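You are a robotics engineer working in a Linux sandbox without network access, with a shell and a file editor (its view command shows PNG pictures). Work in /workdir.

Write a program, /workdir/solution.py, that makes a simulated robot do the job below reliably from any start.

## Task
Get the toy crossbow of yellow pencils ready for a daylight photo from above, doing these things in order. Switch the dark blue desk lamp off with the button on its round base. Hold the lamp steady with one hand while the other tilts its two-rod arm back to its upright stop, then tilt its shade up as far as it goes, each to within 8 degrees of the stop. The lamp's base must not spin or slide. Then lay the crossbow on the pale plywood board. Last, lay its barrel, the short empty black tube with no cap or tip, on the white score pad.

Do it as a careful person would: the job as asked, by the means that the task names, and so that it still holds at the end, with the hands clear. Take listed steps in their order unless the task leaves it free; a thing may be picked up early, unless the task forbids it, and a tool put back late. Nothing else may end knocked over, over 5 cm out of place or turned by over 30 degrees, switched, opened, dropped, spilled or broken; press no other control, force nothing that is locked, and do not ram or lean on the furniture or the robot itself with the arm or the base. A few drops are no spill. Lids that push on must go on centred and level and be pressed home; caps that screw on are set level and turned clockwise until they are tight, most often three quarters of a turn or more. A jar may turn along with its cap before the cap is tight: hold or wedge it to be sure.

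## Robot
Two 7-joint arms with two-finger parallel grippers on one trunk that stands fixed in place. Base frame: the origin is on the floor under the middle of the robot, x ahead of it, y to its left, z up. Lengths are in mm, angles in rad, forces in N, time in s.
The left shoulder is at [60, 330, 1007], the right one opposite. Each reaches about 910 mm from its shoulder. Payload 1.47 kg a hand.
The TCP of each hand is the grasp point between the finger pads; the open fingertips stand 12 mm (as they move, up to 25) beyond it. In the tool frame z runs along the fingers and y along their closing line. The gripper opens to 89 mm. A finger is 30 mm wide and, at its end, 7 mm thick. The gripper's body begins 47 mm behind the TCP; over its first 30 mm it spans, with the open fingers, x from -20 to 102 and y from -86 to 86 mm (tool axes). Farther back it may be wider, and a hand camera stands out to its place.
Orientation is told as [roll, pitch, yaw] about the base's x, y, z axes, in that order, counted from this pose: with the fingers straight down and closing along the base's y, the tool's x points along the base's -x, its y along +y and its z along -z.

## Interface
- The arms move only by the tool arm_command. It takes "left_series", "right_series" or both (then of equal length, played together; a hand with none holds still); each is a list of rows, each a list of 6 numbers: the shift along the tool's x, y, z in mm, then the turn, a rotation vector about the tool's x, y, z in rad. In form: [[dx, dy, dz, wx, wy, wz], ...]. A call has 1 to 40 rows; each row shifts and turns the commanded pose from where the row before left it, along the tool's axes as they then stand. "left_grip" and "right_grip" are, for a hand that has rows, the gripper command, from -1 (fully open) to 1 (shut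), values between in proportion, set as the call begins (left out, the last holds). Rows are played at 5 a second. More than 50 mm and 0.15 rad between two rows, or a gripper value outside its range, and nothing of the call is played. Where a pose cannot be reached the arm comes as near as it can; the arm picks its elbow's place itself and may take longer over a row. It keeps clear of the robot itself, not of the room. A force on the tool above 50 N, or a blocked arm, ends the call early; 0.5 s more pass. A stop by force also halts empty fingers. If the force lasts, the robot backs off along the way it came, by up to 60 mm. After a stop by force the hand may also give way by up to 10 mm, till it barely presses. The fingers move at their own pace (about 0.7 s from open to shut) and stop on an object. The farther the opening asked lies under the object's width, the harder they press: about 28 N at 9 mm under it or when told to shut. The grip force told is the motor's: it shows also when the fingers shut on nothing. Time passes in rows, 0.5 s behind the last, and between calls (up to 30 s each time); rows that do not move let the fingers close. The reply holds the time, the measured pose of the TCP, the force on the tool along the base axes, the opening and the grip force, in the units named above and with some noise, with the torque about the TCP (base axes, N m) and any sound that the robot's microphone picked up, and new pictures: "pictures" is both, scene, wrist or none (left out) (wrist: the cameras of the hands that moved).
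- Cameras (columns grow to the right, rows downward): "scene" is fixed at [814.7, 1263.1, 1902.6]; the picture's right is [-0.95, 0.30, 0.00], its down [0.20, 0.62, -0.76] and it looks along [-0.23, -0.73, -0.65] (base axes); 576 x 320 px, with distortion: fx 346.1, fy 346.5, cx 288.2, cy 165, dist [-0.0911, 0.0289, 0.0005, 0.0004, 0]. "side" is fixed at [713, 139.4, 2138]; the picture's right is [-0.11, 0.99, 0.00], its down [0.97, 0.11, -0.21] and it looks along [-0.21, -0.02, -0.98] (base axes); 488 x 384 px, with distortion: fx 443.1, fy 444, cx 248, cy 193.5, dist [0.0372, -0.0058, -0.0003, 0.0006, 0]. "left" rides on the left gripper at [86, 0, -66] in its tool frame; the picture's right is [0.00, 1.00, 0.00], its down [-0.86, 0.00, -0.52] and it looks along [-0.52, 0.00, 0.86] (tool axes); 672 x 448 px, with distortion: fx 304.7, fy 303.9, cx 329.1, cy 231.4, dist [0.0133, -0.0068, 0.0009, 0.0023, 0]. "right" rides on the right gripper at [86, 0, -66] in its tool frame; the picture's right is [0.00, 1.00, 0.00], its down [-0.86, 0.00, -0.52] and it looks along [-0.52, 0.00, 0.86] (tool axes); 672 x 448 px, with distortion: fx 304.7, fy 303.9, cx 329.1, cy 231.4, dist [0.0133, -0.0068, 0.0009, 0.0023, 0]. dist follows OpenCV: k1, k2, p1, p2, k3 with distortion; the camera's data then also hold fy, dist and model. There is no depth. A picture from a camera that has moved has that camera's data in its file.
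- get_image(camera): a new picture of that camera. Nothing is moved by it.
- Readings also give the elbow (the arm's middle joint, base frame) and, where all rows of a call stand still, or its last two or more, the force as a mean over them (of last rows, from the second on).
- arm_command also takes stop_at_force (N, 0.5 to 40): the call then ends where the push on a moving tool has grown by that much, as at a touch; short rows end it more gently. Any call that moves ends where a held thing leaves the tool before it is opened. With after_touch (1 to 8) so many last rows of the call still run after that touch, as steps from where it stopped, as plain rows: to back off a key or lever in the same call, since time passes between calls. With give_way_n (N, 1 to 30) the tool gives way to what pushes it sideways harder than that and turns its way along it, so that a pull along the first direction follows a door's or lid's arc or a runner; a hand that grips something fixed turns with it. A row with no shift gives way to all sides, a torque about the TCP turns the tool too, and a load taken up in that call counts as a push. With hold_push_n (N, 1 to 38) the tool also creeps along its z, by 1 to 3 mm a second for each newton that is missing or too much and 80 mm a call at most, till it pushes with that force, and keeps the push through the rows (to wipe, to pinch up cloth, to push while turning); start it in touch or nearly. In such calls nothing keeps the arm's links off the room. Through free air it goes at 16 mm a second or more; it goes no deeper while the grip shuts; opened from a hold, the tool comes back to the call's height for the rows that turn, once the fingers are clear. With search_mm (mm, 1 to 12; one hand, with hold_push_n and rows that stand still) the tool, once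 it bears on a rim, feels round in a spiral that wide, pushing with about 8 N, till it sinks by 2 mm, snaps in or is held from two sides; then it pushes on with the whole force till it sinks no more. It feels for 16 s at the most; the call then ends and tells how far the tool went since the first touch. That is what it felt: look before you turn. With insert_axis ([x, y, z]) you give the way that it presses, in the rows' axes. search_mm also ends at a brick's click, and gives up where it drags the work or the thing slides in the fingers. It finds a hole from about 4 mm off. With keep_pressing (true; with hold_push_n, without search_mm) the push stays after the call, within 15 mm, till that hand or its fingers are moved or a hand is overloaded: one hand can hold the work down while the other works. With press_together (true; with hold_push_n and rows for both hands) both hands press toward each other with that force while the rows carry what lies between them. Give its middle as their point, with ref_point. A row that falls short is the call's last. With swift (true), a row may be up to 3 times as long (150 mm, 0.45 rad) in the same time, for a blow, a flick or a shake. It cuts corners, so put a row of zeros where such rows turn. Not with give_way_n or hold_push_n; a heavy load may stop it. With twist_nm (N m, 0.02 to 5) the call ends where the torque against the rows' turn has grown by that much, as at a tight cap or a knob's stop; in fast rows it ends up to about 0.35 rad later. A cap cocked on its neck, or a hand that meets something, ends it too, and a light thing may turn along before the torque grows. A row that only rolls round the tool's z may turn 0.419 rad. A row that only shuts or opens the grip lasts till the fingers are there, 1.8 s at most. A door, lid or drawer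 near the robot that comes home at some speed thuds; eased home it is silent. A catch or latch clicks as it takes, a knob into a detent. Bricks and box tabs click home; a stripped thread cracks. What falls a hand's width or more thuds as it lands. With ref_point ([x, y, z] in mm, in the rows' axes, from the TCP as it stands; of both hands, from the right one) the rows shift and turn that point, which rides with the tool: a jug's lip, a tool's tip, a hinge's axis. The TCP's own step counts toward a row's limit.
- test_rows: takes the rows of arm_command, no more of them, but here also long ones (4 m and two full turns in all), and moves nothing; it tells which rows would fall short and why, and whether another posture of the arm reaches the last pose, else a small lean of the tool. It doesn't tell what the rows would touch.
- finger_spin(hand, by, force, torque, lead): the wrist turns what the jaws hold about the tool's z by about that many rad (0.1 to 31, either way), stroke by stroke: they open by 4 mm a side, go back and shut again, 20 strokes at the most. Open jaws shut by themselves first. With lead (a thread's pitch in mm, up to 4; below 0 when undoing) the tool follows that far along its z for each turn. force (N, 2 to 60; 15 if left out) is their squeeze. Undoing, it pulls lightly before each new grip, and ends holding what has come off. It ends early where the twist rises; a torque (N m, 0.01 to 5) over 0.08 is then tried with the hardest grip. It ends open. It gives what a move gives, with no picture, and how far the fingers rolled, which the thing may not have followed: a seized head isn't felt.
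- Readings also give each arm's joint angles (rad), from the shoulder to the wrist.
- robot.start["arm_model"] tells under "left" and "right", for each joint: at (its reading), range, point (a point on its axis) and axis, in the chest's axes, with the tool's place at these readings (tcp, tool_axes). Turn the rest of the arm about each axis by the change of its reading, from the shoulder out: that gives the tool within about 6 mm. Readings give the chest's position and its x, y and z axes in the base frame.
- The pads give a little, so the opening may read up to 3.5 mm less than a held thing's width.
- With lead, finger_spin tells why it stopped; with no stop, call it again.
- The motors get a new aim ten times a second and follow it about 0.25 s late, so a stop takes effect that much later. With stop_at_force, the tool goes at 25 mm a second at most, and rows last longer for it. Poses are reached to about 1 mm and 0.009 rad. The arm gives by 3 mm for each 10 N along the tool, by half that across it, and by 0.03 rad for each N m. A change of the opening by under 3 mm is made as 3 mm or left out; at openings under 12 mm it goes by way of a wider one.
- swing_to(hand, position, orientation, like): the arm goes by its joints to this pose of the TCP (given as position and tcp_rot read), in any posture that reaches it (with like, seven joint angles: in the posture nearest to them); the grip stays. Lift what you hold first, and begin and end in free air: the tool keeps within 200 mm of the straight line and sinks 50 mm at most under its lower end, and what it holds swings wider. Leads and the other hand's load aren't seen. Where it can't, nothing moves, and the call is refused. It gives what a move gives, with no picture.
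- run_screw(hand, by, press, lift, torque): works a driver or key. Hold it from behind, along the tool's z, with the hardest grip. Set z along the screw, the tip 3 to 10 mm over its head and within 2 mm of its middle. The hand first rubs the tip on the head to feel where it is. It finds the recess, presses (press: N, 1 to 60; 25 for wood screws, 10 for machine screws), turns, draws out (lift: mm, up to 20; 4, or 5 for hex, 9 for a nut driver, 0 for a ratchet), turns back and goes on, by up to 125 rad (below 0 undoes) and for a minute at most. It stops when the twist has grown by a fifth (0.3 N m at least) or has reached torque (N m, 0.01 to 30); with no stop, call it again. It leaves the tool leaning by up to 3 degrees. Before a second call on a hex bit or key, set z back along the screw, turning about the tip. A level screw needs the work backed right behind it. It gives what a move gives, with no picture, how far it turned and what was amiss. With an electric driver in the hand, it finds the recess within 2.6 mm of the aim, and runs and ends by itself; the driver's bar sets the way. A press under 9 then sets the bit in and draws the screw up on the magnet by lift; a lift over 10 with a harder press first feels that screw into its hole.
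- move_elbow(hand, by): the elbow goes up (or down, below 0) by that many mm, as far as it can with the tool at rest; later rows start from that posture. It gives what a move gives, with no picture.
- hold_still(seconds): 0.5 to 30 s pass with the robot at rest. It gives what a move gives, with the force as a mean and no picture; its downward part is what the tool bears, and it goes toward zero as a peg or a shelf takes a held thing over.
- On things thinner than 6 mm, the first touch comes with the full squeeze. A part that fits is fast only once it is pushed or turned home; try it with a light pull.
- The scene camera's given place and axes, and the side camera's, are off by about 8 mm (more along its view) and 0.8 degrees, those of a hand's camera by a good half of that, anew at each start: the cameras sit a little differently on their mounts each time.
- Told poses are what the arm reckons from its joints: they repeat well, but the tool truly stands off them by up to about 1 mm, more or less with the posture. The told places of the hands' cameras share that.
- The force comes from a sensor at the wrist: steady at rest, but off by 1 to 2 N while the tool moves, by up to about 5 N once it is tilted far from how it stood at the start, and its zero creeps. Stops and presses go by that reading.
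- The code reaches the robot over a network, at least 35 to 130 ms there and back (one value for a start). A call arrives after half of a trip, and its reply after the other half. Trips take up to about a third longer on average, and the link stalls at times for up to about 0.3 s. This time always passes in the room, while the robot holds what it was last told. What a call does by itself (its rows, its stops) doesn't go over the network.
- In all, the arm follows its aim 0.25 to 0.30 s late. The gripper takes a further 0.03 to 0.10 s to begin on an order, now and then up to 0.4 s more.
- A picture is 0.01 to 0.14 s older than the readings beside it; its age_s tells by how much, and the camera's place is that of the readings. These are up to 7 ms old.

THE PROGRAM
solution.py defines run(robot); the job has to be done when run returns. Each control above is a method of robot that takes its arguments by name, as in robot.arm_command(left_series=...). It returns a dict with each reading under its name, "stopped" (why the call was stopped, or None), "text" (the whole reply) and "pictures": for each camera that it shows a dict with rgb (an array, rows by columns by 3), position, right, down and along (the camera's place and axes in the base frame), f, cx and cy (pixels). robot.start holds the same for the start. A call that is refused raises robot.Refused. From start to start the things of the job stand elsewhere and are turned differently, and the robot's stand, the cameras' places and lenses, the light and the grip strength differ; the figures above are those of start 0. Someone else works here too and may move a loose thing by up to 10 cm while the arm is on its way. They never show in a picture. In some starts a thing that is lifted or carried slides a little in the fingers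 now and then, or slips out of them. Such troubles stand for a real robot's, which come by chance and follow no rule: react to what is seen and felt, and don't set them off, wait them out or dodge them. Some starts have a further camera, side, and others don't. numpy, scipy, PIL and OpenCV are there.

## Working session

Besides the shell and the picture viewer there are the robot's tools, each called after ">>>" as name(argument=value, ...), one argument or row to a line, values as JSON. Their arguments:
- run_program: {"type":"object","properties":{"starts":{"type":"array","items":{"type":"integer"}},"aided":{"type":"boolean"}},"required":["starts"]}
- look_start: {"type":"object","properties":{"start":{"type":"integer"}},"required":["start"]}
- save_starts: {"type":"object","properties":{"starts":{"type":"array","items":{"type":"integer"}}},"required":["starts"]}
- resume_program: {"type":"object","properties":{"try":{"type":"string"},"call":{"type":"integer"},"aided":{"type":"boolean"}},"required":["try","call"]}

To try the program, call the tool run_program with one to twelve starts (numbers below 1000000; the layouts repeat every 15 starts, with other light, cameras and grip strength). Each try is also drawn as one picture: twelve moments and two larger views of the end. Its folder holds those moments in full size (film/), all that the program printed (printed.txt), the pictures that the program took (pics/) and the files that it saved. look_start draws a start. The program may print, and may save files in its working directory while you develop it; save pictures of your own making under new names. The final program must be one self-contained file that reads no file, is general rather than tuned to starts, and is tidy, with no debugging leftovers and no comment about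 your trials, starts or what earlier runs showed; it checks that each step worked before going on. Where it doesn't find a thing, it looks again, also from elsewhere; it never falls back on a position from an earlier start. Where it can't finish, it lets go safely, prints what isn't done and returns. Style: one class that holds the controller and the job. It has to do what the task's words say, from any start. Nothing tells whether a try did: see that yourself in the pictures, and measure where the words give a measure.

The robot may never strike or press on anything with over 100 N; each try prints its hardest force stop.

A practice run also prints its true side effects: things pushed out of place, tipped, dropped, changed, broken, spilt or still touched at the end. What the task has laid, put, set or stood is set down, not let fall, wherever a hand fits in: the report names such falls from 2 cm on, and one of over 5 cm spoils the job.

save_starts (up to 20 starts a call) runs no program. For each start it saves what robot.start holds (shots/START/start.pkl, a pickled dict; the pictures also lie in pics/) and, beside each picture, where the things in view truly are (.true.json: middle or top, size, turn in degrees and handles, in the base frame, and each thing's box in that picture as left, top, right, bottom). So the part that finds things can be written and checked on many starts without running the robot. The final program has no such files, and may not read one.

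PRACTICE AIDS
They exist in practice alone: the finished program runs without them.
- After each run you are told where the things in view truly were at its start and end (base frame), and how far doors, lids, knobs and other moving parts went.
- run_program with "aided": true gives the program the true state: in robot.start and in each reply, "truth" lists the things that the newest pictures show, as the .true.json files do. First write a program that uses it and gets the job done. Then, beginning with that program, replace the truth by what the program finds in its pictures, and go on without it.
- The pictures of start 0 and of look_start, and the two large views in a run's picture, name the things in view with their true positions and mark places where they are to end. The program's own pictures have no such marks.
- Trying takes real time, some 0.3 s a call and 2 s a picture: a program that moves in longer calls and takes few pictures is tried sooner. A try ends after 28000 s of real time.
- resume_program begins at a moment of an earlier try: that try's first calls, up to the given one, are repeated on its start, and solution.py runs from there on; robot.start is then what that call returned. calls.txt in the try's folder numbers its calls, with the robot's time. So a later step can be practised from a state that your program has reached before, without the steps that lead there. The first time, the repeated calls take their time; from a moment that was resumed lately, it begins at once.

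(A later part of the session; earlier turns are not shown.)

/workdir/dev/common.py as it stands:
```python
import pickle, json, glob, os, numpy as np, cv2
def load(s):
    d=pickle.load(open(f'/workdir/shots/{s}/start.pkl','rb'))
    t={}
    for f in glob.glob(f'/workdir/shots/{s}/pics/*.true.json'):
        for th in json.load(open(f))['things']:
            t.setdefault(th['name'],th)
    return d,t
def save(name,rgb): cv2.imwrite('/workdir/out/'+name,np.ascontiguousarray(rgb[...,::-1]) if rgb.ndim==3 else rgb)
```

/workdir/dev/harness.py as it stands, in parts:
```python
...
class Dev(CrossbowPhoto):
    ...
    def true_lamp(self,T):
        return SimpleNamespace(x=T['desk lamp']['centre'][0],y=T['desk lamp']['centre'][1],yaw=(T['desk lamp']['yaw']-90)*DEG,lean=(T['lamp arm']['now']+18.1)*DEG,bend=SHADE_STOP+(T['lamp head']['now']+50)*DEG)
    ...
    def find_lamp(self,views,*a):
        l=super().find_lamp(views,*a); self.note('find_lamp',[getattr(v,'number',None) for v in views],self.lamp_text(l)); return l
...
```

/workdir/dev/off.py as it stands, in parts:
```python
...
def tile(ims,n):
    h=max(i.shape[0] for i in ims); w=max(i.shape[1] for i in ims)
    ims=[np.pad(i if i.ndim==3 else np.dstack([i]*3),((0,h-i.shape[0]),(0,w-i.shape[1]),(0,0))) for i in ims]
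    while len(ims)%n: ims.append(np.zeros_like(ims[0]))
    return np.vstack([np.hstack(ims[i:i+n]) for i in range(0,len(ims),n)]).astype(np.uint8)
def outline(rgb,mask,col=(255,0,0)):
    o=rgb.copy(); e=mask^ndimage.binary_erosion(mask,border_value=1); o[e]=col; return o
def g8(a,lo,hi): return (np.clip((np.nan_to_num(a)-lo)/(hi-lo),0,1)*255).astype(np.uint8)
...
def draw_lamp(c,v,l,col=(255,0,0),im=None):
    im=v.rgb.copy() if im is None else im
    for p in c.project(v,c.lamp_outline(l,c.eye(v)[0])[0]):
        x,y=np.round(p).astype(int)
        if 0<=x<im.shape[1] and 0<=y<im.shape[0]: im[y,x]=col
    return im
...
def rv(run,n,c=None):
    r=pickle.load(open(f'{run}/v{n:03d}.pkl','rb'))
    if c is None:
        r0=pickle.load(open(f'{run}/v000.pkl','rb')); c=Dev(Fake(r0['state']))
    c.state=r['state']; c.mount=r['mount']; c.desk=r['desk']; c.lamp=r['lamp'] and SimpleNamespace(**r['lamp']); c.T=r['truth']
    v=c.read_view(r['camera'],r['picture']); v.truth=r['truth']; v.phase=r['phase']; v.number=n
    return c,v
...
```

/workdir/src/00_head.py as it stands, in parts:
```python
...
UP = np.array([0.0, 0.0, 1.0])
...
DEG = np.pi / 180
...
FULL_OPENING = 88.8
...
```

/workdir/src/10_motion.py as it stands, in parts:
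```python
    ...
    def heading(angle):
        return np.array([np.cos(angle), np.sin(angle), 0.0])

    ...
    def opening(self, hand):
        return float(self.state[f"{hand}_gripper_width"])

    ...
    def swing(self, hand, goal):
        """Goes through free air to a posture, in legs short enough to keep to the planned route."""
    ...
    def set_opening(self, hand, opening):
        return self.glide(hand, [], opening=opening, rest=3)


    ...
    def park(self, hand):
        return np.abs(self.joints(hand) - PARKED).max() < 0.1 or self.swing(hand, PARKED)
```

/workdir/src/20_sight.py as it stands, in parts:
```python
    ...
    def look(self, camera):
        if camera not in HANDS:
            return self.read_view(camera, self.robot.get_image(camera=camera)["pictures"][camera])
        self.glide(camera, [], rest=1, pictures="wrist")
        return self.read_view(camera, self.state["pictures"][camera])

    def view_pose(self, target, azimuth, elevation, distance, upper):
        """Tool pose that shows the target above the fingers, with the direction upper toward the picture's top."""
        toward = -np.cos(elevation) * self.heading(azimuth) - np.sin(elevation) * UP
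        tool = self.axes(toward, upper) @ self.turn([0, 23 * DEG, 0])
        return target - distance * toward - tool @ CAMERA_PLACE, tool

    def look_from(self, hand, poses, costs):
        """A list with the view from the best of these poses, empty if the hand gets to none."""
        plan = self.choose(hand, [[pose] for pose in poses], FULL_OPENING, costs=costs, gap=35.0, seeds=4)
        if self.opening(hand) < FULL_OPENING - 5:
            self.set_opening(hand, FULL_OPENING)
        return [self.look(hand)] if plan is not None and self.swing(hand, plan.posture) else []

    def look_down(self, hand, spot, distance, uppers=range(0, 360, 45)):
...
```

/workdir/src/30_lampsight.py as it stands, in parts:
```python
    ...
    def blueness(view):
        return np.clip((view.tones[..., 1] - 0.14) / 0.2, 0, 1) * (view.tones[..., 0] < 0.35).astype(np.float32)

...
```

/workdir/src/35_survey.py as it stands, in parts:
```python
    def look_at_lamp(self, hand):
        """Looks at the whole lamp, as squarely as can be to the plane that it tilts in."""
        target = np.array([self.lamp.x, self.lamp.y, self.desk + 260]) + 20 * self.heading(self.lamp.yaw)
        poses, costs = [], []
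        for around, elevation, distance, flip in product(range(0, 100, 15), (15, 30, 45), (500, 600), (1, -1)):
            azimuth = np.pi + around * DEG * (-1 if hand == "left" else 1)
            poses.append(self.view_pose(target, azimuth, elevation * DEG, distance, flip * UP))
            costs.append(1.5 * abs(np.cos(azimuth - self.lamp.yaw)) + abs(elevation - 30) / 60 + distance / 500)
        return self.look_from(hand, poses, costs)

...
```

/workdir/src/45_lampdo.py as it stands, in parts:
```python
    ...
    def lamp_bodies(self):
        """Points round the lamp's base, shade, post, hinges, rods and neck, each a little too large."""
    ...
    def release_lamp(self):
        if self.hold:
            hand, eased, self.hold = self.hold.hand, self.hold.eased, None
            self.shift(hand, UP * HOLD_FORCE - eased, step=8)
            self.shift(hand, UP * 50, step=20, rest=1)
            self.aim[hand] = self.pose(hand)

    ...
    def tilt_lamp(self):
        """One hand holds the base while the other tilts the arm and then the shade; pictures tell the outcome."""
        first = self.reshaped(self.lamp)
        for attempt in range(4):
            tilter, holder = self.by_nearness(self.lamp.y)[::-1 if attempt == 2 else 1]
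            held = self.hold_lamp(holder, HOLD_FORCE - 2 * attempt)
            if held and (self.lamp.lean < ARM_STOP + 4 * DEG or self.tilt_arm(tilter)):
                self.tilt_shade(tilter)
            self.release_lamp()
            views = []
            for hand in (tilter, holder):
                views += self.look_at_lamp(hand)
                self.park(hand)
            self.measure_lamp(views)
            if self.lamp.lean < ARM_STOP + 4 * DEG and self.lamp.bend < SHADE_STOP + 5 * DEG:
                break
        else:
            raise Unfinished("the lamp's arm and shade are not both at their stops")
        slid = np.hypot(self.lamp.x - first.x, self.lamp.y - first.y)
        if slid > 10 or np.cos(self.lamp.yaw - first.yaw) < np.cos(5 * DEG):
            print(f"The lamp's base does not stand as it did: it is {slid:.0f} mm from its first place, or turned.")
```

```bash
cd /workdir && ls runs; cut -c1-230 runs/008_start6/printed.txt | head -230
```

```text
002_start0
003_start0
004_start0
005_start0
006_start0
007_start1
007_start2
007_start5
007_start8
008_start1
008_start4
008_start6
008_start8
[0] find_lamp [0, 1, 2, 3] 647.1 129.1 yaw 180.2 lean 32.8 bend 59.1 match 0.43 | err -2.9 -0.9 yaw 0.2 lean -0.6 bend -2.5
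[0]   choose look_from left ('#64 cost 0.65 gap 172 ag 0.37', array([-0.84,  0.39,  0.  ,  1.49,  1.24,  2.07, -2.  ])) 0.1s
[0]   route left 2 0.0s
    swi l t=5 p=[353.7, 207.8, 1373.8] F=[0.5, -0.3, -0.3] w=88.9    dq=0.28
    swi l t=8 p=[529.4, 494.5, 1166.3] F=[2.1, -1.1, -1.6] w=88.9    dq=0.00
    arm l t=8 p=[529.3, 494.4, 1166.8] F=[1.8, -0.6, -1.9] w=88.9    
[8]   choose look_from left ('#2 cost -0.76 gap 82 ag 0.40', array([-0.24,  0.  ,  0.01,  1.71,  0.21,  1.77, -2.58])) 0.0s
    swi l t=10 p=[454.6, 367.0, 1075.7] F=[0.7, -0.4, -0.3] w=88.9    dq=0.19
    arm l t=11 p=[454.8, 367.2, 1075.8] F=[0.8, -0.3, -0.5] w=88.9    
[11]   choose look_from left ('#1 cost -0.72 gap 133 ag 0.47', array([-0.17, -0.18, -0.18,  2.43,  0.4 ,  1.07, -2.14])) 0.0s
    swi l t=13 p=[417.1, 382.7, 905.8] F=[0.9, 0.3, -1.0] w=88.9    dq=0.00
    arm l t=14 p=[417.1, 382.7, 905.8] F=[1.0, 0.3, -0.8] w=88.9    
    swi l t=17 p=[128.8, 638.5, 1180.3] F=[0.4, -0.2, -0.4] w=88.9    dq=0.06
[17]   choose look_from right ('#76 cost 0.34 gap 172 ag 0.35', array([-0.36,  0.44,  0.07,  1.44,  1.33,  1.81, -1.92])) 0.1s
    swi r t=20 p=[482.9, -154.7, 1177.2] F=[-0.3, 0.3, -0.3] w=88.9    dq=0.01
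    swi r t=21 p=[626.9, -248.1, 1166.7] F=[0.5, 0.1, 0.2] w=88.9    dq=0.01
    arm r t=22 p=[627.2, -249.0, 1166.6] F=[0.2, -0.5, 0.1] w=88.9    
[22]   choose look_from right ('#0 cost -0.70 gap 81 ag 0.38', array([ 0.2 ,  0.03,  0.12,  1.71,  0.35,  1.59, -2.06])) 0.0s
    swi r t=24 p=[454.9, -108.9, 1075.4] F=[0.3, -0.2, 0.0] w=88.9    dq=0.12
    arm r t=25 p=[455.0, -108.8, 1075.5] F=[0.3, -0.4, 0.0] w=88.9    
[25]   choose look_from right ('#0 cost -0.78 gap 132 ag 0.41', array([ 0.37, -0.19,  0.01,  2.5 ,  0.56,  0.77, -1.59])) 0.0s
    swi r t=26 p=[417.4, -123.9, 905.6] F=[0.2, -0.2, -0.2] w=88.9    dq=0.01
    arm r t=27 p=[417.2, -123.9, 905.5] F=[0.3, -0.2, 0.0] w=88.9    
    swi r t=30 p=[338.3, -576.5, 1099.6] F=[0.2, -0.1, 0.0] w=88.9    dq=0.04
    swi r t=32 p=[129.8, -637.8, 1180.7] F=[0.0, 0.2, 0.4] w=88.9    dq=0.05
[32] calib n 3258 med 0.60 desk 750.1 [ 1.82 -4.15 -1.52 -0.46 -0.4   0.02] [-1.84 -0.06 -8.77 -0.07  0.14 -0.  ]
[32] find_lamp [1, 2, 4, 5, 6, 7, 8, 9] 649.2 129.3 yaw 180.0 lean 33.3 bend 61.9 match 0.82 | err -0.8 -0.7 yaw -0.0 lean -0.1 bend 0.3
[32]   choose plan_press left ('#92 cost 1.39 gap 23 ag 0.28', array([ 1.39,  0.59, -0.9 ,  2.24,  0.15, -0.2 ,  0.51])) 0.1s
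[32]   choose plan_press right ('#50 cost 0.06 gap 43 ag 0.35', array([ 0.65,  0.57, -0.09,  1.64,  0.09,  0.51, -1.63])) 0.2s
[32]   choose look_from right ('#0 cost -0.69 gap 98 ag 0.46', array([ 0.86, -0.49, -0.01,  2.29, -0.34,  1.09,  0.98])) 0.1s
    swi r t=46 p=[440.7, -303.9, 1106.2] F=[0.0, 0.0, 0.6] w=88.9    dq=0.02
    swi r t=49 p=[365.8, -71.6, 1075.6] F=[0.0, 0.1, 0.0] w=88.9    dq=0.04
    arm r t=50 p=[366.2, -70.5, 1075.4] F=[0.1, 0.2, -0.1] w=88.9    
[50]   choose plan_press right ('#49 cost -0.05 gap 43 ag 0.36', array([ 0.56,  0.57,  0.01,  1.64, -0.01,  0.51,  1.58])) 0.2s
    arm r t=52 p=[366.2, -70.5, 1075.5] F=[0.1, 0.2, -0.1] w=0.0    
[52]   route right 2 0.0s
    swi r t=54 p=[520.4, -167.8, 1121.7] F=[0.2, 0.4, 0.2] w=0.0    dq=0.01
    swi r t=56 p=[641.3, 47.3, 889.5] F=[-0.1, 0.4, 0.2] w=0.0    dq=0.03
    arm r t=57 p=[640.5, 47.4, 888.6] F=[0.3, 0.0, 0.1] w=0.0    
    arm r t=58 p=[640.5, 47.4, 888.9] F=[0.4, 0.1, 0.1] w=0.0    
[58] lamp_in_place -> True
    arm r t=60 p=[656.7, 57.5, 818.0] F=[0.3, 0.2, 0.2] w=0.0    
    arm r t=62 p=[656.9, 57.7, 805.9] F=[0.1, 0.1, 2.4] w=0.0  {'stop_at_force': 3} ['heard: click', 'stopped in row 7 (right hand): FORCE'] 
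    arm r t=65 p=[640.2, 47.1, 888.4] F=[0.4, 0.1, 0.2] w=0.0    
[65] press_button right -> True
[65]   route right 2 0.0s
    swi r t=66 p=[565.0, -65.2, 1033.3] F=[0.6, -0.1, 0.5] w=0.0    dq=0.07
    swi r t=68 p=[366.1, -70.9, 1075.9] F=[0.2, 0.5, 0.3] w=0.0    dq=0.04
    arm r t=70 p=[367.3, -71.1, 1075.8] F=[0.3, 0.4, 0.2] w=88.9    
    arm r t=71 p=[367.3, -71.1, 1075.8] F=[0.4, 0.4, 0.2] w=88.9    
[71] dimming -> 0.6360682570375502
    swi r t=74 p=[312.6, -568.4, 1147.0] F=[0.1, -0.2, 0.2] w=88.9    dq=0.02
    swi r t=75 p=[129.9, -638.3, 1180.4] F=[0.0, -0.3, 0.0] w=88.9    dq=0.03
[75] switch_off -> 
[75]   choose plan_press right ('#68 cost 0.47 gap 39 ag 0.17', array([ 0.78,  0.39, -0.01,  2.12,  0.02,  0.01, -0.02])) 0.1s
    arm r t=78 p=[129.3, -638.3, 1180.7] F=[0.2, -0.3, -0.1] w=0.0    
    swi r t=81 p=[572.6, -483.5, 1039.2] F=[0.1, 0.1, 0.1] w=0.0    dq=0.05
    swi r t=83 p=[512.4, 109.3, 874.6] F=[-0.2, 0.3, 0.6] w=0.0    dq=0.01
    arm r t=85 p=[514.9, 109.6, 874.6] F=[0.2, -0.1, 0.0] w=0.0    
    arm r t=86 p=[514.9, 109.4, 874.6] F=[0.2, -0.1, 0.1] w=0.0    
[86] lamp_in_place -> True
    arm r t=88 p=[534.2, 128.2, 808.6] F=[0.0, -0.4, -0.2] w=0.0    
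    arm r t=90 p=[534.5, 128.7, 800.2] F=[0.0, -0.3, 0.5] w=0.0  {'stop_at_force': 2.5} ['stopped in row 5 (right hand): FORCE'] 
    arm r t=92 p=[534.5, 128.7, 800.2] F=[-3.8, -3.1, 11.0] w=0.0  {'hold_push_n': 10.4}  
    arm r t=95 p=[534.2, 128.6, 800.1] F=[-4.0, -5.0, 18.5] w=0.0  {'hold_push_n': 18.2}  
    arm r t=97 p=[534.0, 128.4, 800.1] F=[-4.8, -5.5, 26.3] w=0.0  {'hold_push_n': 26.0}  
    arm r t=100 p=[533.6, 128.2, 800.4] F=[-1.7, -1.8, 26.2] w=0.0  {'hold_push_n': 26.0}  
[100] hold_lamp right -> True
[100]   choose plan_arm left ('#50 cost -1.98 gap 46 ag 0.36', array([-0.26,  0.21, -0.04,  2.11,  1.71,  1.71,  0.27])) 0.5s
    arm l t=102 p=[128.3, 637.8, 1180.9] F=[0.1, 0.2, -0.5] w=40.2 hold=[0. 0. 0.] [-1.5 -1.8 26.1]   
    swi l t=105 p=[584.3, 226.5, 1099.3] F=[1.2, -0.6, -2.1] w=40.2 hold=[0. 0. 0.] [-1.5 -1.6 26. ]   dq=0.04
    arm l t=106 p=[584.0, 225.9, 1100.4] F=[1.1, -1.1, -1.6] w=40.2 hold=[0. 0. 0.] [-2.  -1.9 26.3]   
    arm l t=109 p=[604.8, 160.3, 1113.4] F=[1.5, -1.2, -1.3] w=40.2 hold=[0. 0. 0.] [-1.6 -1.5 25.9] {'stop_at_force': 6}  
    arm l t=111 p=[603.8, 160.0, 1113.6] F=[-0.5, -2.3, -1.5] w=9.4 hold=[0. 0. 0.] [-1.6 -1.6 26. ]   
    arm l t=112 p=[607.1, 160.3, 1115.9] F=[-3.5, -1.7, -2.7] w=10.1 hold=[0. 0. 0.] [-1.6 -1.6 25.8] {'stop_at_force': 20}  
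    arm l t=115 p=[623.3, 160.0, 1125.6] F=[-5.6, -0.3, -1.5] w=10.1 hold=[0. 0. 0.] [-1.3 -1.4 25.7] {'stop_at_force': 20}  
    arm l t=117 p=[641.9, 160.4, 1133.8] F=[-4.1, -1.0, -1.6] w=9.4 hold=[0. 0. 0.] [-1.5 -1.5 25.8] {'stop_at_force': 20}  
    arm l t=119 p=[659.8, 160.1, 1139.8] F=[-3.5, -0.9, -1.9] w=9.4 hold=[0. 0. 0.] [-1.4 -1.6 25.8] {'stop_at_force': 20}  
    arm l t=122 p=[678.9, 160.2, 1144.2] F=[-1.7, -1.2, -1.2] w=9.4 hold=[0. 0. 0.] [-1.6 -1.5 25.9] {'stop_at_force': 20}  
    arm l t=124 p=[698.2, 160.1, 1146.2] F=[-2.9, -1.0, -0.4] w=10.1 hold=[0. 0. 0.] [-1.4 -1.5 25.7] {'stop_at_force': 20}  
    arm l t=126 p=[717.3, 160.1, 1146.6] F=[-2.6, -0.9, -1.2] w=10.1 hold=[0. 0. 0.] [-1.4 -1.5 25.9] {'stop_at_force': 20}  
    arm l t=127 p=[719.3, 160.1, 1146.6] F=[-2.4, -1.0, -0.6] w=10.1 hold=[0. 0. 0.] [-1.5 -1.5 25.8] {'stop_at_force': 20}  
    arm l t=129 p=[722.2, 160.1, 1146.6] F=[-3.1, -0.7, -0.8] w=9.4 hold=[0. 0. 0.] [-1.5 -1.5 25.8] {'stop_at_force': 20}  
    arm l t=130 p=[723.9, 160.1, 1146.3] F=[-3.4, -0.9, -0.3] w=9.4 hold=[0. 0. 0.] [-1.4 -1.4 25.9] {'stop_at_force': 20}  
    arm l t=131 p=[726.6, 160.0, 1146.1] F=[-1.6, -1.0, -0.7] w=9.4 hold=[0. 0. 0.] [-1.5 -1.5 25.9] {'stop_at_force': 20}  
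    arm l t=132 p=[728.3, 160.1, 1145.7] F=[-3.4, -0.4, -0.8] w=9.4 hold=[0. 0. 0.] [-1.5 -1.4 25.9] {'stop_at_force': 20}  
    arm l t=134 p=[729.8, 160.2, 1145.7] F=[-6.4, 0.6, 0.4] w=10.1 hold=[0. 0. 0.] [-1.2 -1.2 25.6] {'stop_at_force': 20}  
    arm l t=135 p=[728.7, 160.0, 1145.6] F=[7.7, -2.4, 0.6] w=9.4 hold=[0. 0. 0.] [-1.9 -1.7 26.3]   
    arm l t=137 p=[727.9, 159.8, 1146.4] F=[1.5, -0.7, -1.6] w=40.2 hold=[0. 0. 0.] [-1.8 -1.5 26.2]   
    arm l t=139 p=[703.3, 226.0, 1146.0] F=[1.8, -0.8, -1.7] w=40.2 hold=[0. 0. 0.] [-1.4 -1.3 25.8]   
[139] tilt_arm left -> True
[139]   choose plan_shade left ('#111 cost -0.15 gap 47 ag 0.22', array([ 0.56, -0.21,  0.02,  2.44, -2.63,  1.3 , -0.46])) 0.6s
    arm l t=142 p=[703.3, 225.7, 1146.8] F=[1.8, -0.6, -1.3] w=0.0 hold=[0. 0. 0.] [-1.9 -1.5 26. ]   
[142]   route left 2 0.0s
    swi l t=143 p=[659.8, 180.5, 1084.4] F=[2.0, -0.4, -1.4] w=0.0 hold=[0. 0. 0.] [-1.7 -1.4 26. ]   dq=0.01
    swi l t=146 p=[531.1, 310.3, 958.2] F=[-0.1, -0.2, -0.1] w=0.0 hold=[0. 0. 0.] [-1.9 -1.6 26. ]   dq=0.01
    swi l t=148 p=[605.8, 296.9, 1161.8] F=[-1.8, -0.4, 0.6] w=0.0 hold=[0. 0. 0.] [-2.5 -1.9 26.7]   dq=0.15
    swi l t=150 p=[566.4, 128.8, 1220.9] F=[-0.9, -1.5, -0.6] w=0.0 hold=[0. 0. 0.] [-1.7 -1.3 25.9]   dq=0.03
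    arm l t=151 p=[566.1, 129.1, 1220.8] F=[-0.9, -1.6, -0.3] w=0.0 hold=[0. 0. 0.] [-1.9 -1.5 25.9]   
    arm l t=153 p=[586.9, 129.8, 1252.0] F=[-0.9, -1.4, -0.6] w=0.0 hold=[0. 0. 0.] [-1.8 -1.4 26. ] {'stop_at_force': 6}  
    arm l t=155 p=[591.4, 129.7, 1258.6] F=[-1.8, -1.4, -0.2] w=0.0 hold=[0. 0. 0.] [-1.8 -1.5 25.7] {'stop_at_force': 2.5} ['stopped in row 5 (left hand): FORCE'] 
    arm l t=156 p=[592.8, 129.0, 1259.1] F=[-2.4, -1.3, -5.8] w=0.0 hold=[0. 0. 0.] [-1.8 -1.7 26. ] {'stop_at_force': 20}  
    arm l t=158 p=[596.4, 128.7, 1271.6] F=[-8.3, -0.4, -9.1] w=0.0 hold=[0. 0. 0.] [-1.6 -1.5 25.7] {'stop_at_force': 20}  
    arm l t=161 p=[602.5, 128.4, 1286.3] F=[-7.6, 0.3, -8.8] w=0.0 hold=[0. 0. 0.] [-1.7 -1.5 25.8] {'stop_at_force': 20}  
    arm l t=163 p=[610.6, 128.5, 1300.7] F=[-7.2, -0.6, -8.6] w=0.0 hold=[0. 0. 0.] [-1.5 -1.4 25.7] {'stop_at_force': 20}  
    arm l t=165 p=[619.3, 128.3, 1313.2] F=[-7.6, -0.1, -8.4] w=0.0 hold=[0. 0. 0.] [-1.6 -1.7 25.8] {'stop_at_force': 20}  
    arm l t=168 p=[629.8, 128.7, 1325.6] F=[-7.5, -0.1, -8.0] w=0.0 hold=[0. 0. 0.] [-1.6 -1.5 25.7] {'stop_at_force': 20}  
    arm l t=170 p=[641.5, 128.3, 1337.0] F=[-8.1, -0.3, -7.8] w=0.0 hold=[0. 0. 0.] [-1.5 -1.4 25.6] {'stop_at_force': 20}  
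    arm l t=172 p=[653.9, 128.3, 1346.9] F=[-7.4, -0.9, -6.5] w=0.0 hold=[0. 0. 0.] [-1.3 -1.4 25.5] {'stop_at_force': 20}  
    arm l t=174 p=[666.2, 128.0, 1355.6] F=[-9.0, -0.9, -6.2] w=0.0 hold=[0.1 0.  0. ] [-1.2 -1.3 25.3] {'stop_at_force': 20}  
    arm l t=176 p=[670.0, 128.2, 1357.7] F=[-8.8, 0.0, -5.5] w=0.0 hold=[0.1 0.  0. ] [-1.3 -1.4 25.5] {'stop_at_force': 20}  
    arm l t=177 p=[673.6, 128.0, 1359.8] F=[-9.2, -0.7, -5.8] w=0.0 hold=[0.1 0.  0. ] [-1.1 -1.3 25.4] {'stop_at_force': 20}  
    arm l t=179 p=[677.8, 128.0, 1361.8] F=[-7.1, -1.0, -4.6] w=0.0 hold=[0.1 0.  0. ] [-1.2 -1.3 25.4] {'stop_at_force': 20}  
    arm l t=180 p=[679.8, 127.8, 1363.4] F=[-12.4, 0.2, -5.4] w=0.0 hold=[0.1 0.  0. ] [-0.8 -1.2 25.2] {'stop_at_force': 20}  
    arm l t=182 p=[675.7, 129.5, 1357.3] F=[-0.5, -0.5, 0.2] w=0.0 hold=[0.1 0.  0. ] [-1.3 -1.4 25.5]   
    arm l t=183 p=[615.6, 128.7, 1352.8] F=[0.0, -0.5, -0.6] w=0.0 hold=[0.1 0.  0. ] [-1.6 -1.9 26. ]   
[183] tilt_shade left -> 
    arm r t=185 p=[534.2, 128.3, 802.5] F=[0.4, 0.1, -0.4] w=0.0    
    arm r t=186 p=[534.1, 127.4, 852.6] F=[0.1, 0.1, -0.4] w=0.0    
[186] release_lamp -> 
[186]   choose look_from left ('#64 cost 0.71 gap 172 ag 0.37', array([-0.83,  0.39, -0.01,  1.48,  1.25,  2.07, -2.  ])) 0.1s
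    arm l t=189 p=[615.5, 129.4, 1353.7] F=[0.2, -0.6, -0.2] w=88.9    
    swi l t=192 p=[563.8, 401.4, 1083.1] F=[1.8, -0.1, -1.3] w=88.9    dq=0.03
    swi l t=194 p=[531.5, 493.9, 1166.3] F=[1.9, -1.1, -1.5] w=88.9    dq=0.00
    arm l t=196 p=[531.5, 493.9, 1166.3] F=[2.0, -1.2, -1.5] w=88.9    
    swi l t=199 p=[129.0, 638.1, 1180.3] F=[0.1, 0.1, -0.1] w=88.9    dq=0.05
[199]   choose look_from right ('#76 cost 0.48 gap 172 ag 0.34', array([-0.53,  0.46,  0.3 ,  1.43,  1.25,  1.74, -1.9 ])) 0.1s
    arm r t=201 p=[533.9, 128.2, 852.6] F=[0.3, 0.1, -0.2] w=88.9    
[201]   route right 2 0.0s
    swi r t=202 p=[571.2, -14.5, 1024.3] F=[0.4, -0.1, -0.3] w=88.9    dq=0.02
    swi r t=205 p=[629.1, -248.9, 1166.2] F=[0.5, -0.2, -0.2] w=88.9    dq=0.00
    arm r t=206 p=[629.2, -249.0, 1166.4] F=[0.8, -0.7, -0.3] w=88.9    
    swi r t=209 p=[340.5, -598.9, 1151.9] F=[0.5, 0.1, -0.1] w=88.9    dq=0.00
    swi r t=210 p=[129.8, -638.2, 1179.6] F=[0.7, 0.4, -0.7] w=88.9    dq=0.03
[210] find_lamp [14, 15] 649.0 129.9 yaw 180.4 lean -6.7 bend 68.7 match 0.82 | err -1.0 -0.1 yaw 0.4 lean 0.2 bend 57.1
[210]   choose plan_press right ('#10 cost -0.30 gap 44 ag 0.24', array([ 0.79,  0.75, -0.03,  1.22,  0.02,  1.18, -1.58])) 0.2s
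    arm r t=216 p=[129.9, -638.1, 1180.0] F=[0.6, -0.3, -0.3] w=0.0    
    swi r t=218 p=[555.2, -480.9, 1085.6] F=[0.6, 0.2, 0.0] w=0.0    dq=0.01
    swi r t=221 p=[531.9, 128.8, 879.9] F=[0.5, -0.2, 0.0] w=0.0    dq=0.01
    arm r t=222 p=[536.1, 129.1, 879.0] F=[0.5, -0.3, -0.1] w=0.0    
    arm r t=223 p=[536.0, 129.0, 878.8] F=[0.4, -0.3, -0.2] w=0.0    
[223] lamp_in_place -> True
    arm r t=225 p=[536.3, 129.2, 803.7] F=[0.6, -0.3, -0.1] w=0.0    
    arm r t=227 p=[536.3, 129.5, 797.9] F=[0.4, -0.1, 0.2] w=0.0  {'stop_at_force': 2.5} ['stopped in row 5 (right hand): FORCE'] 
    arm r t=229 p=[536.4, 129.8, 797.9] F=[-4.1, -4.4, 9.1] w=0.0  {'hold_push_n': 9.600000000000001}  
    arm r t=232 p=[536.2, 129.7, 797.8] F=[-4.0, -4.7, 16.8] w=0.0  {'hold_push_n': 16.799999999999997}  
    arm r t=235 p=[535.9, 129.6, 797.7] F=[-4.5, -4.1, 24.1] w=0.0  {'hold_push_n': 24.0}  
    arm r t=237 p=[535.5, 129.3, 797.4] F=[-0.4, -0.9, 24.7] w=0.0  {'hold_push_n': 24.0}  
[237] hold_lamp right -> True
[237]   choose plan_shade left ('#23 cost 0.49 gap 19 ag 0.23', array([ 0.56, -0.39, -0.01,  2.35, -2.26,  0.75,  0.77])) 0.3s
    arm l t=240 p=[128.7, 638.8, 1180.8] F=[0.5, 0.5, -0.3] w=0.0 hold=[0. 0. 0.] [-0.3 -1.  24.5]   
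[240]   route left 2 0.0s
    swi l t=241 p=[218.1, 665.4, 1032.2] F=[0.3, -0.4, -0.3] w=0.0 hold=[0. 0. 0.] [-0.8 -0.9 24.8]   dq=0.01
    swi l t=244 p=[565.8, 428.5, 1191.7] F=[-1.6, -1.0, 0.2] w=0.0 hold=[0. 0. 0.] [-0.5 -1.1 24.8]   dq=0.01
    swi l t=246 p=[554.1, 130.2, 1216.5] F=[-0.2, -0.9, -0.5] w=0.0 hold=[0. 0. 0.] [-0.6 -1.2 24.7]   dq=0.01
    arm l t=248 p=[552.2, 128.9, 1217.4] F=[-0.2, -0.9, -0.2] w=0.0 hold=[0. 0. 0.] [-0.3 -1.1 24.5]   
    arm l t=250 p=[569.4, 128.4, 1250.1] F=[-0.6, -1.2, -0.5] w=0.0 hold=[0. 0. 0.] [-0.6 -1.  24.8] {'stop_at_force': 6}  
    arm l t=252 p=[578.6, 128.7, 1267.3] F=[-0.1, -1.3, -0.1] w=0.0 hold=[0. 0. 0.] [-0.2 -1.  24.5] {'stop_at_force': 2.5}  
    arm l t=254 p=[550.2, 128.0, 1214.2] F=[-0.2, -1.1, -0.5] w=0.0 hold=[0. 0. 0.] [-0.4 -1.2 24.9]   
[254] tilt_shade left -> 
    arm r t=255 p=[535.6, 129.1, 801.2] F=[0.5, -0.4, -0.6] w=0.0    
    arm r t=257 p=[536.0, 129.4, 852.1] F=[0.5, -0.1, -0.5] w=0.0    
[257] release_lamp -> 
[257]   choose look_from left ('#64 cost 0.93 gap 172 ag 0.37', array([-1.02,  0.4 ,  0.24,  1.49,  1.18,  2.01, -1.98])) 0.1s
    arm l t=259 p=[552.9, 130.1, 1221.5] F=[4.7, -0.7, 8.9] w=86.4   ['the right wrist leant on something, up to 9 N'] 
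    swi l t=262 p=[492.8, 497.7, 1029.4] F=[-0.7, -0.8, 0.0] w=88.9   ['the right wrist leant on something, up to 23 N'] dq=0.11
    swi l t=264 p=[475.6, 442.0, 1003.7] F=[2.1, -0.3, -0.8] w=88.9    dq=0.03
    swi l t=266 p=[531.0, 494.3, 1166.6] F=[2.2, -0.6, -1.6] w=88.9    dq=0.00
    arm l t=267 p=[530.9, 494.6, 1166.8] F=[1.8, -0.7, -1.5] w=88.9    
    swi l t=269 p=[277.8, 619.6, 1147.8] F=[1.5, -0.3, -0.1] w=88.9    dq=0.05
    swi l t=271 p=[129.0, 637.7, 1180.4] F=[-0.2, -0.1, -0.3] w=88.9    dq=0.03
[271]   choose look_from right ('#76 cost 0.34 gap 172 ag 0.35', array([-0.25,  0.44, -0.08,  1.43,  1.38,  1.85, -1.92])) 0.1s
    arm r t=273 p=[535.6, 129.4, 851.9] F=[0.4, -0.2, -0.3] w=88.9    
    swi r t=275 p=[628.8, -248.4, 1166.5] F=[0.6, -0.4, -0.1] w=88.9    dq=0.03
    arm r t=276 p=[629.0, -248.1, 1166.4] F=[0.7, -0.5, -0.2] w=88.9    
    swi r t=279 p=[128.8, -638.1, 1180.9] F=[0.6, -0.3, -0.4] w=88.9    dq=0.05
[279] find_lamp [17, 18] 648.7 130.4 yaw 180.5 lean -6.8 bend 9.8 match 0.90 | err -1.3 0.4 yaw 0.5 lean 0.1 bend -1.8
[279] tilt_lamp -> 





......................................................................................................................................................................................................................................
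```

```bash
cd /workdir && cat > dev/t1.py <<'E'
from off import *
run='/workdir/runs/008_start6'
c=None; vs=[]
for n in (14,15):
    c,v=rv(run,n,c); vs.append(v)
l=c.find_lamp(vs,(16,6,2.5))
t=c.true_lamp(c.T)
ims=[]
for v in vs:
    im=draw_lamp(c,v,l); im=draw_lamp(c,v,t,(0,255,0),im); ims+= [outline(im,v.free,(255,255,0)), g8(c.blueness(v),0,1)]
save('t1',tile(ims,2))
E
cd dev && python3 t1.py; grep -h "find_lamp" ../runs/008_start{1,4,8}/printed.txt
```

```text
[206] find_lamp [14, 15] 649.0 129.9 yaw 180.4 lean -6.7 bend 68.7 match 0.82 | err -1.0 -0.1 yaw 0.4 lean 0.2 bend 57.1
[0] find_lamp [0, 1, 2, 3] 659.3 331.2 yaw 181.6 lean 37.1 bend 47.0 match 0.39 | err 9.3 1.2 yaw 1.6 lean 3.7 bend -14.6
[40] find_lamp [1, 2, 4, 5, 6, 7, 8, 9] 650.2 329.8 yaw 180.0 lean 33.3 bend 62.0 match 0.80 | err 0.2 -0.2 yaw -0.0 lean -0.1 bend 0.4
[207] find_lamp [14, 15] 649.6 330.0 yaw 180.9 lean -7.1 bend 11.2 match 0.90 | err -0.4 0.0 yaw 0.9 lean -0.2 bend -0.4
[0] find_lamp [0, 1, 2, 3] 704.5 277.3 yaw 179.7 lean 33.1 bend 61.5 match 0.45 | err 4.5 -2.7 yaw -0.3 lean -0.3 bend -0.1
[38] find_lamp [1, 2, 4, 5, 6, 7, 8, 9] 701.3 280.4 yaw 180.0 lean 33.4 bend 61.7 match 0.77 | err 1.3 0.4 yaw -0.0 lean -0.0 bend 0.1
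[209] find_lamp [14, 15] 700.4 280.5 yaw 180.5 lean -6.8 bend 10.9 match 0.90 | err 0.4 0.5 yaw 0.5 lean 0.1 bend -0.7
[0] find_lamp [0, 1, 2, 3] 656.7 -272.5 yaw 178.8 lean 35.6 bend 54.9 match 0.33 | err 6.7 -2.5 yaw -1.2 lean 2.2 bend -6.7
[37] find_lamp [1, 2, 4, 5, 6, 7, 8, 9] 650.6 -269.9 yaw 180.0 lean 33.2 bend 62.2 match 0.77 | err 0.6 0.1 yaw -0.0 lean -0.2 bend 0.6
[209] find_lamp [14, 15] 650.2 -270.2 yaw 180.0 lean -7.3 bend 11.8 match 0.91 | err 0.2 -0.2 yaw -0.0 lean -0.4 bend 0.2Traceback (most recent call last):
  File "/workdir/dev/t1.py", line 11, in <module>
    save('t1',tile(ims,2))
    ~~~~^^^^^^^^^^^^^^^^^^
  File "/workdir/dev/common.py", line 9, in save
    def save(name,rgb): cv2.imwrite('/workdir/out/'+name,np.ascontiguousarray(rgb[...,::-1]) if rgb.ndim==3 else rgb)
                        ~~~~~~~~~~~^^^^^^^^^^^^^^^^^^^^^^^^^^^^^^^^^^^^^^^^^^^^^^^^^^^^^^^^^^^^^^^^^^^^^^^^^^^^^^^^^^
cv2.error: OpenCV(4.12.0) /io/opencv/modules/imgcodecs/src/loadsave.cpp:1051: error: (-2:Unspecified error) could not find a writer for the specified extension in function 'imwrite_'
```

View /workdir/out/t1.png

```text
The path /workdir/out/t1.png does not exist. Please provide a valid path.
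```

```bash
cd /workdir/dev && sed -i "s/save('t1'/save('t1.png'/" t1.py && python3 t1.py
```

```text
[206] find_lamp [14, 15] 649.0 129.9 yaw 180.4 lean -6.7 bend 68.7 match 0.82 | err -1.0 -0.1 yaw 0.4 lean 0.2 bend 57.1
```

View /workdir/out/t1.png

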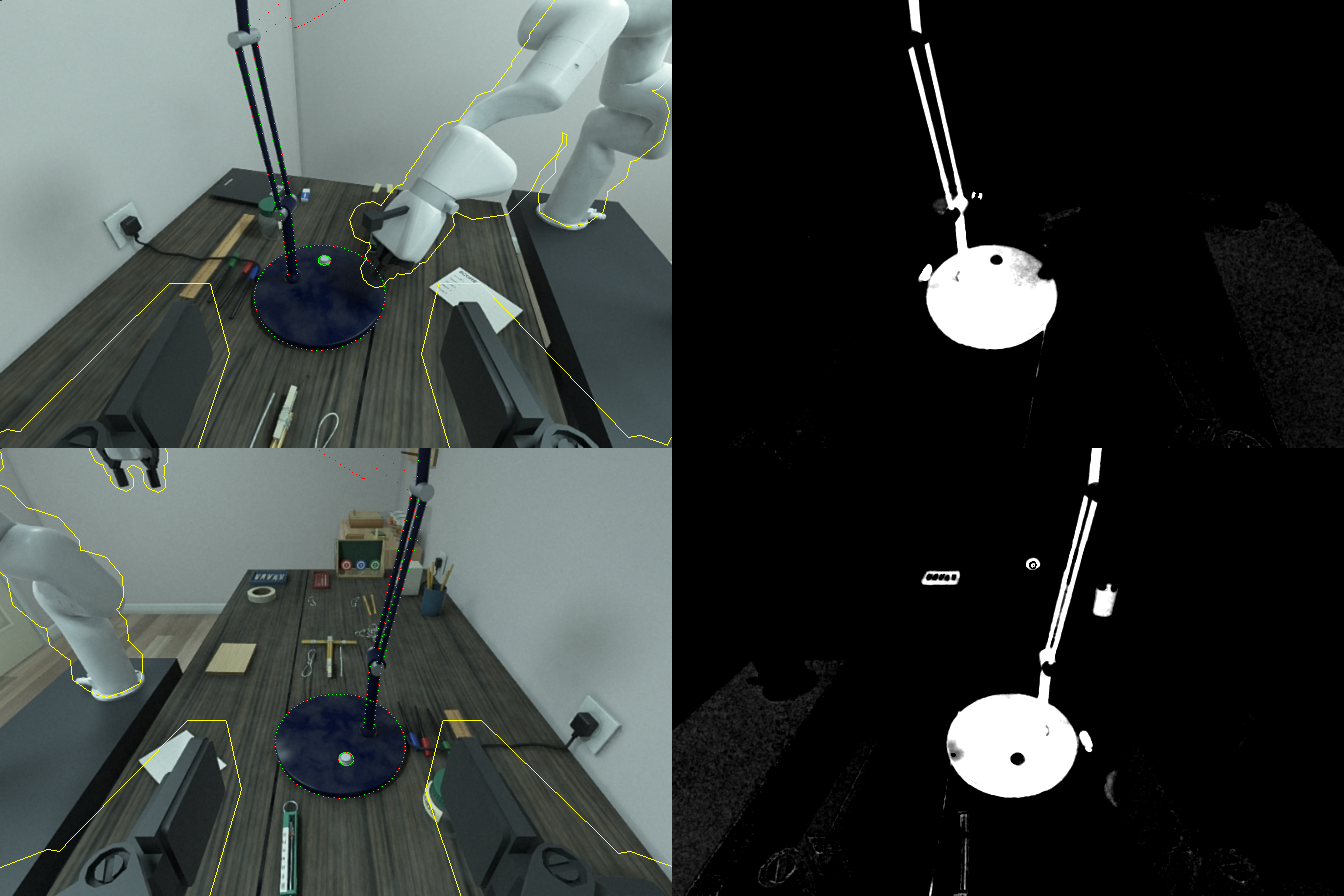

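```bash
cd /workdir && python3 - <<'E'
import re
def sub(f,a,b):
    s=open(f).read(); assert s.count(a)==1,(f,a,s.count(a)); open(f,'w').write(s.replace(a,b))
sub('src/35_survey.py','''        target = np.array([self.lamp.x, self.lamp.y, self.desk + 260]) + 20 * self.heading(self.lamp.yaw)
        poses, costs = [], []
        for around, elevation, distance, flip in product(range(0, 100, 15), (15, 30, 45), (500, 600), (1, -1)):
            azimuth = np.pi + around * DEG * (-1 if hand == "left" else 1)
            poses.append(self.view_pose(target, azimuth, elevation * DEG, distance, flip * UP))
            costs.append(1.5 * abs(np.cos(azimuth - self.lamp.yaw)) + abs(elevation - 30) / 60 + distance / 500)
''','''        height = max(np.vstack(self.lamp_bodies())[:, 2].max() - self.desk, 470)
        target = np.array([self.lamp.x, self.lamp.y, self.desk + 0.57 * height]) + 20 * self.heading(self.lamp.yaw)
        poses, costs = [], []
        for around, elevation, distance, flip in product(range(0, 100, 15), (15, 30, 45), (1.03, 1.25), (1, -1)):
            azimuth = np.pi + around * DEG * (-1 if hand == "left" else 1)
            poses.append(self.view_pose(target, azimuth, elevation * DEG, distance * height, flip * UP))
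            costs.append(1.5 * abs(np.cos(azimuth - self.lamp.yaw)) + abs(elevation - 30) / 60 + distance)
''')
sub('src/20_sight.py','''        if self.opening(hand) < FULL_OPENING - 5:
            self.set_opening(hand, FULL_OPENING)
        return [self.look(hand)] if plan is not None and self.swing(hand, plan.posture) else []
''','''        if plan is None or not self.swing(hand, plan.posture):
            return []
        if self.opening(hand) < FULL_OPENING - 5:
            self.set_opening(hand, FULL_OPENING)
        return [self.look(hand)]
''')
sub('src/45_lampdo.py','''            self.release_lamp()
            views = []
            for hand in (tilter, holder):
''','''            self.park(tilter)
            self.release_lamp()
            views = []
            for hand in (holder, tilter):
''')
E
cat dev/common.py dev/ls.py; python3 - <<'E'
import sys; sys.path.insert(0,'/workdir/dev')
from common import *
for s in range(15):
    d,t=load(s)
    T={}
    for cam in t:
        for x in (t[cam] if isinstance(t[cam],list) else t[cam].values()): T[x['name']]=x
    if s==0:
        for k,v in T.items(): print(k,{a:b for a,b in v.items() if a not in('name','box')})
    break
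E
```

```text
import pickle, json, glob, os, numpy as np, cv2
def load(s):
    d=pickle.load(open(f'/workdir/shots/{s}/start.pkl','rb'))
    t={}
    for f in glob.glob(f'/workdir/shots/{s}/pics/*.true.json'):
        for th in json.load(open(f))['things']:
            t.setdefault(th['name'],th)
    return d,t
def save(name,rgb): cv2.imwrite('/workdir/out/'+name,np.ascontiguousarray(rgb[...,::-1]) if rgb.ndim==3 else rgb)
import sys; sys.path.insert(0,'dev')
from common import *
for s in range(15):
    d,t=load(s)
    f=lambda n:'%s(%4d,%4d,%4d)'%(n[:3] if n!='pencil crossbow' else 'cb',t[n]['centre'][0],t[n]['centre'][1],t[n]['yaw']) if n in t else n+' ?'
    print(s,f('desk lamp'),f('pencil crossbow'),f('plywood board'),f('score pad'),f('pen barrel'),t['lamp arm']['now'],t['lamp head']['now'],list(d['pictures']),np.round(d['left_position']),np.round(d['right_position']),np.round(d['chest position']))Traceback (most recent call last):
  File "<stdin>", line 7, in <module>
TypeError: string indices must be integers, not 'str'
```

```bash
cd /workdir && python3 dev/ls.py | cut -c1-150; python3 - <<'E'
import sys; sys.path.insert(0,'/workdir/dev')
from common import *
d,t=load(0)
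for k,v in t.items(): print(k,{a:b for a,b in v.items() if a not in('name','box')})
E
cat > dev/t2.py <<'E'
from off import *
ims=[]
for run in ['007_start2','008_start4']:
    c=None
    for n in (5,8,6,9):
        c,v=rv('/workdir/runs/'+run,n,c); ims.append(outline(v.rgb,v.free,(255,255,0)))
save('t2.png',tile(ims,2)[:896])
E
cd dev; python3 t2.py
```

```text
0 des( 650, 230, -90) cb( 628, 547, -90) ply( 302, 378,-119) sco( 338, 144,-167) pen( 331,  -5, 180) 15.3 0.0 ['scene', 'right', 'left', 'side'] [ 246
1 des( 650, 330, -90) cb( 628, 647, -90) ply( 391, 586, -22) sco( 300, 395, 132) pen( 342,  38, -59) 15.3 0.0 ['scene', 'right', 'left', 'side'] [ 222
2 des( 664, 278, -89) cb( 678, 547, -90) ply( 370, 405, 150) sco( 325, -16,  64) pen( 544,  51, -88) 15.2 0.0 ['scene', 'right', 'left', 'side'] [ 246
3 des( 650, 330, -90) cb( 628, 647, -90) ply( 401, 695, 102) sco( 394, 465,-117) pen( 486, 113,-150) 15.3 0.0 ['scene', 'right', 'left', 'side'] [ 177
4 des( 700, 280, -90) cb( 678, 597, -90) ply( 353, 601, -46) sco( 351, 210, -43) pen( 414, -43, 120) 15.3 0.0 ['scene', 'right', 'left', 'side'] [ 218
5 des( 700, 180, -90) cb( 678, 497, -90) ply( 372, 602,  22) sco( 428, 247,-127) pen( 517,-146,  87) 15.3 0.0 ['scene', 'right', 'left', 'side'] [ 221
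6 des( 650, 130, -90) cb( 628, 447, -90) ply( 342, 439, -92) sco( 333,  67, 141) pen( 425,-304,-150) 15.3 0.0 ['scene', 'right', 'left', 'side'] [ 265
7 des( 700, 280, -90) cb( 678, 597, -90) ply( 463, 614, -64) sco( 328, 208, -96) pen( 390,  39, 124) 15.3 0.0 ['scene', 'right', 'left', 'side'] [ 224
8 des( 650,-270, -90) cb( 628,  47, -90) ply( 385,  45,  85) sco( 305,-276, 114) pen( 331,-600, -97) 15.3 0.0 ['scene', 'right', 'left', 'side'] [ 327
9 des( 650, 330, -90) cb( 628, 647, -90) ply( 383, 641, -13) sco( 327, 390,  14) pen( 370,-118, 171) 15.3 0.0 ['scene', 'right', 'left', 'side'] [ 196
10 des( 700, 180, -90) cb( 678, 497, -90) ply( 383, 516,-124) sco( 349, 180,  60) pen( 279,-241, -95) 15.3 0.0 ['scene', 'right', 'left', 'side'] [ 24
11 des( 650, 230, -90) cb( 628, 547, -90) ply( 380, 551,-111) sco( 295, 165, 123) pen( 348, -59,  53) 15.3 0.0 ['scene', 'right', 'left', 'side'] [ 21
12 des( 650, 230, -90) cb( 628, 547, -90) ply( 286, 557,  64) sco( 342, 271,  76) pen( 307,   3, 145) 15.3 0.0 ['scene', 'right', 'left', 'side'] [ 22
13 des( 650, 130, -90) cb( 628, 447, -90) ply( 336, 393, -58) sco( 397, 132,  29) pen( 286, -72, -59) 15.3 0.0 ['scene', 'right', 'left', 'side'] [ 25
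14 des( 650, 230, -90) cb( 628, 547, -90) ply( 390, 531, 114) sco( 386, 235, 179) pen( 429,-160, 102) 15.3 0.0 ['scene', 'right', 'left', 'side'] [ 22
lamp button {'centre': [660.0, 160.0, 779.0], 'handles': [[660.0, 160.0, 783.0]], 'moves': 'slides', 'axis': [0.0, 0.0, -1.0], 'now': -0.0, 'shut_open': [0.0, 3.0]}
desk lamp {'centre': [650.0, 230.0, 863.0], 'size': [278.0, 278.0, 226.0], 'yaw': -90.0, 'tilt': 0, 'foot_top_z': [750.0, 976.0]}
lamp arm {'centre': [644.0, 230.0, 1061.0], 'handles': [[616.0, 208.0, 1104.0]], 'moves': 'turns', 'axis': [0.0, -1.0, 0.0], 'pivot': [710.0, 230.0, 960.0], 'now': 15.3, 'shut_open': [-25.0, 35.0]}
lamp head {'centre': [461.0, 231.0, 1161.0], 'handles': [[513.0, 230.0, 1160.0]], 'moves': 'turns', 'axis': [0.0, -1.0, 0.0], 'pivot': [568.0, 230.0, 1175.0], 'now': 0.0, 'shut_open': [-50.0, 25.0]}
pencil crossbow {'centre': [628.0, 547.0, 760.0], 'size': [206.0, 175.0, 20.0], 'yaw': -90.0, 'tilt': 0, 'foot_top_z': [750.0, 770.0]}
plywood board {'centre': [302.0, 378.0, 756.0], 'size': [150.0, 110.0, 12.0], 'yaw': -119.0, 'tilt': 0, 'foot_top_z': [750.0, 762.0]}
pen barrel {'centre': [331.0, -5.0, 754.0], 'size': [100.0, 9.0, 8.0], 'yaw': 180.0, 'tilt': 0, 'foot_top_z': [750.0, 758.0]}
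score pad {'centre': [338.0, 144.0, 753.0], 'size': [148.0, 105.0, 6.0], 'yaw': -167.0, 'tilt': 0, 'foot_top_z': [750.0, 756.0]}
```

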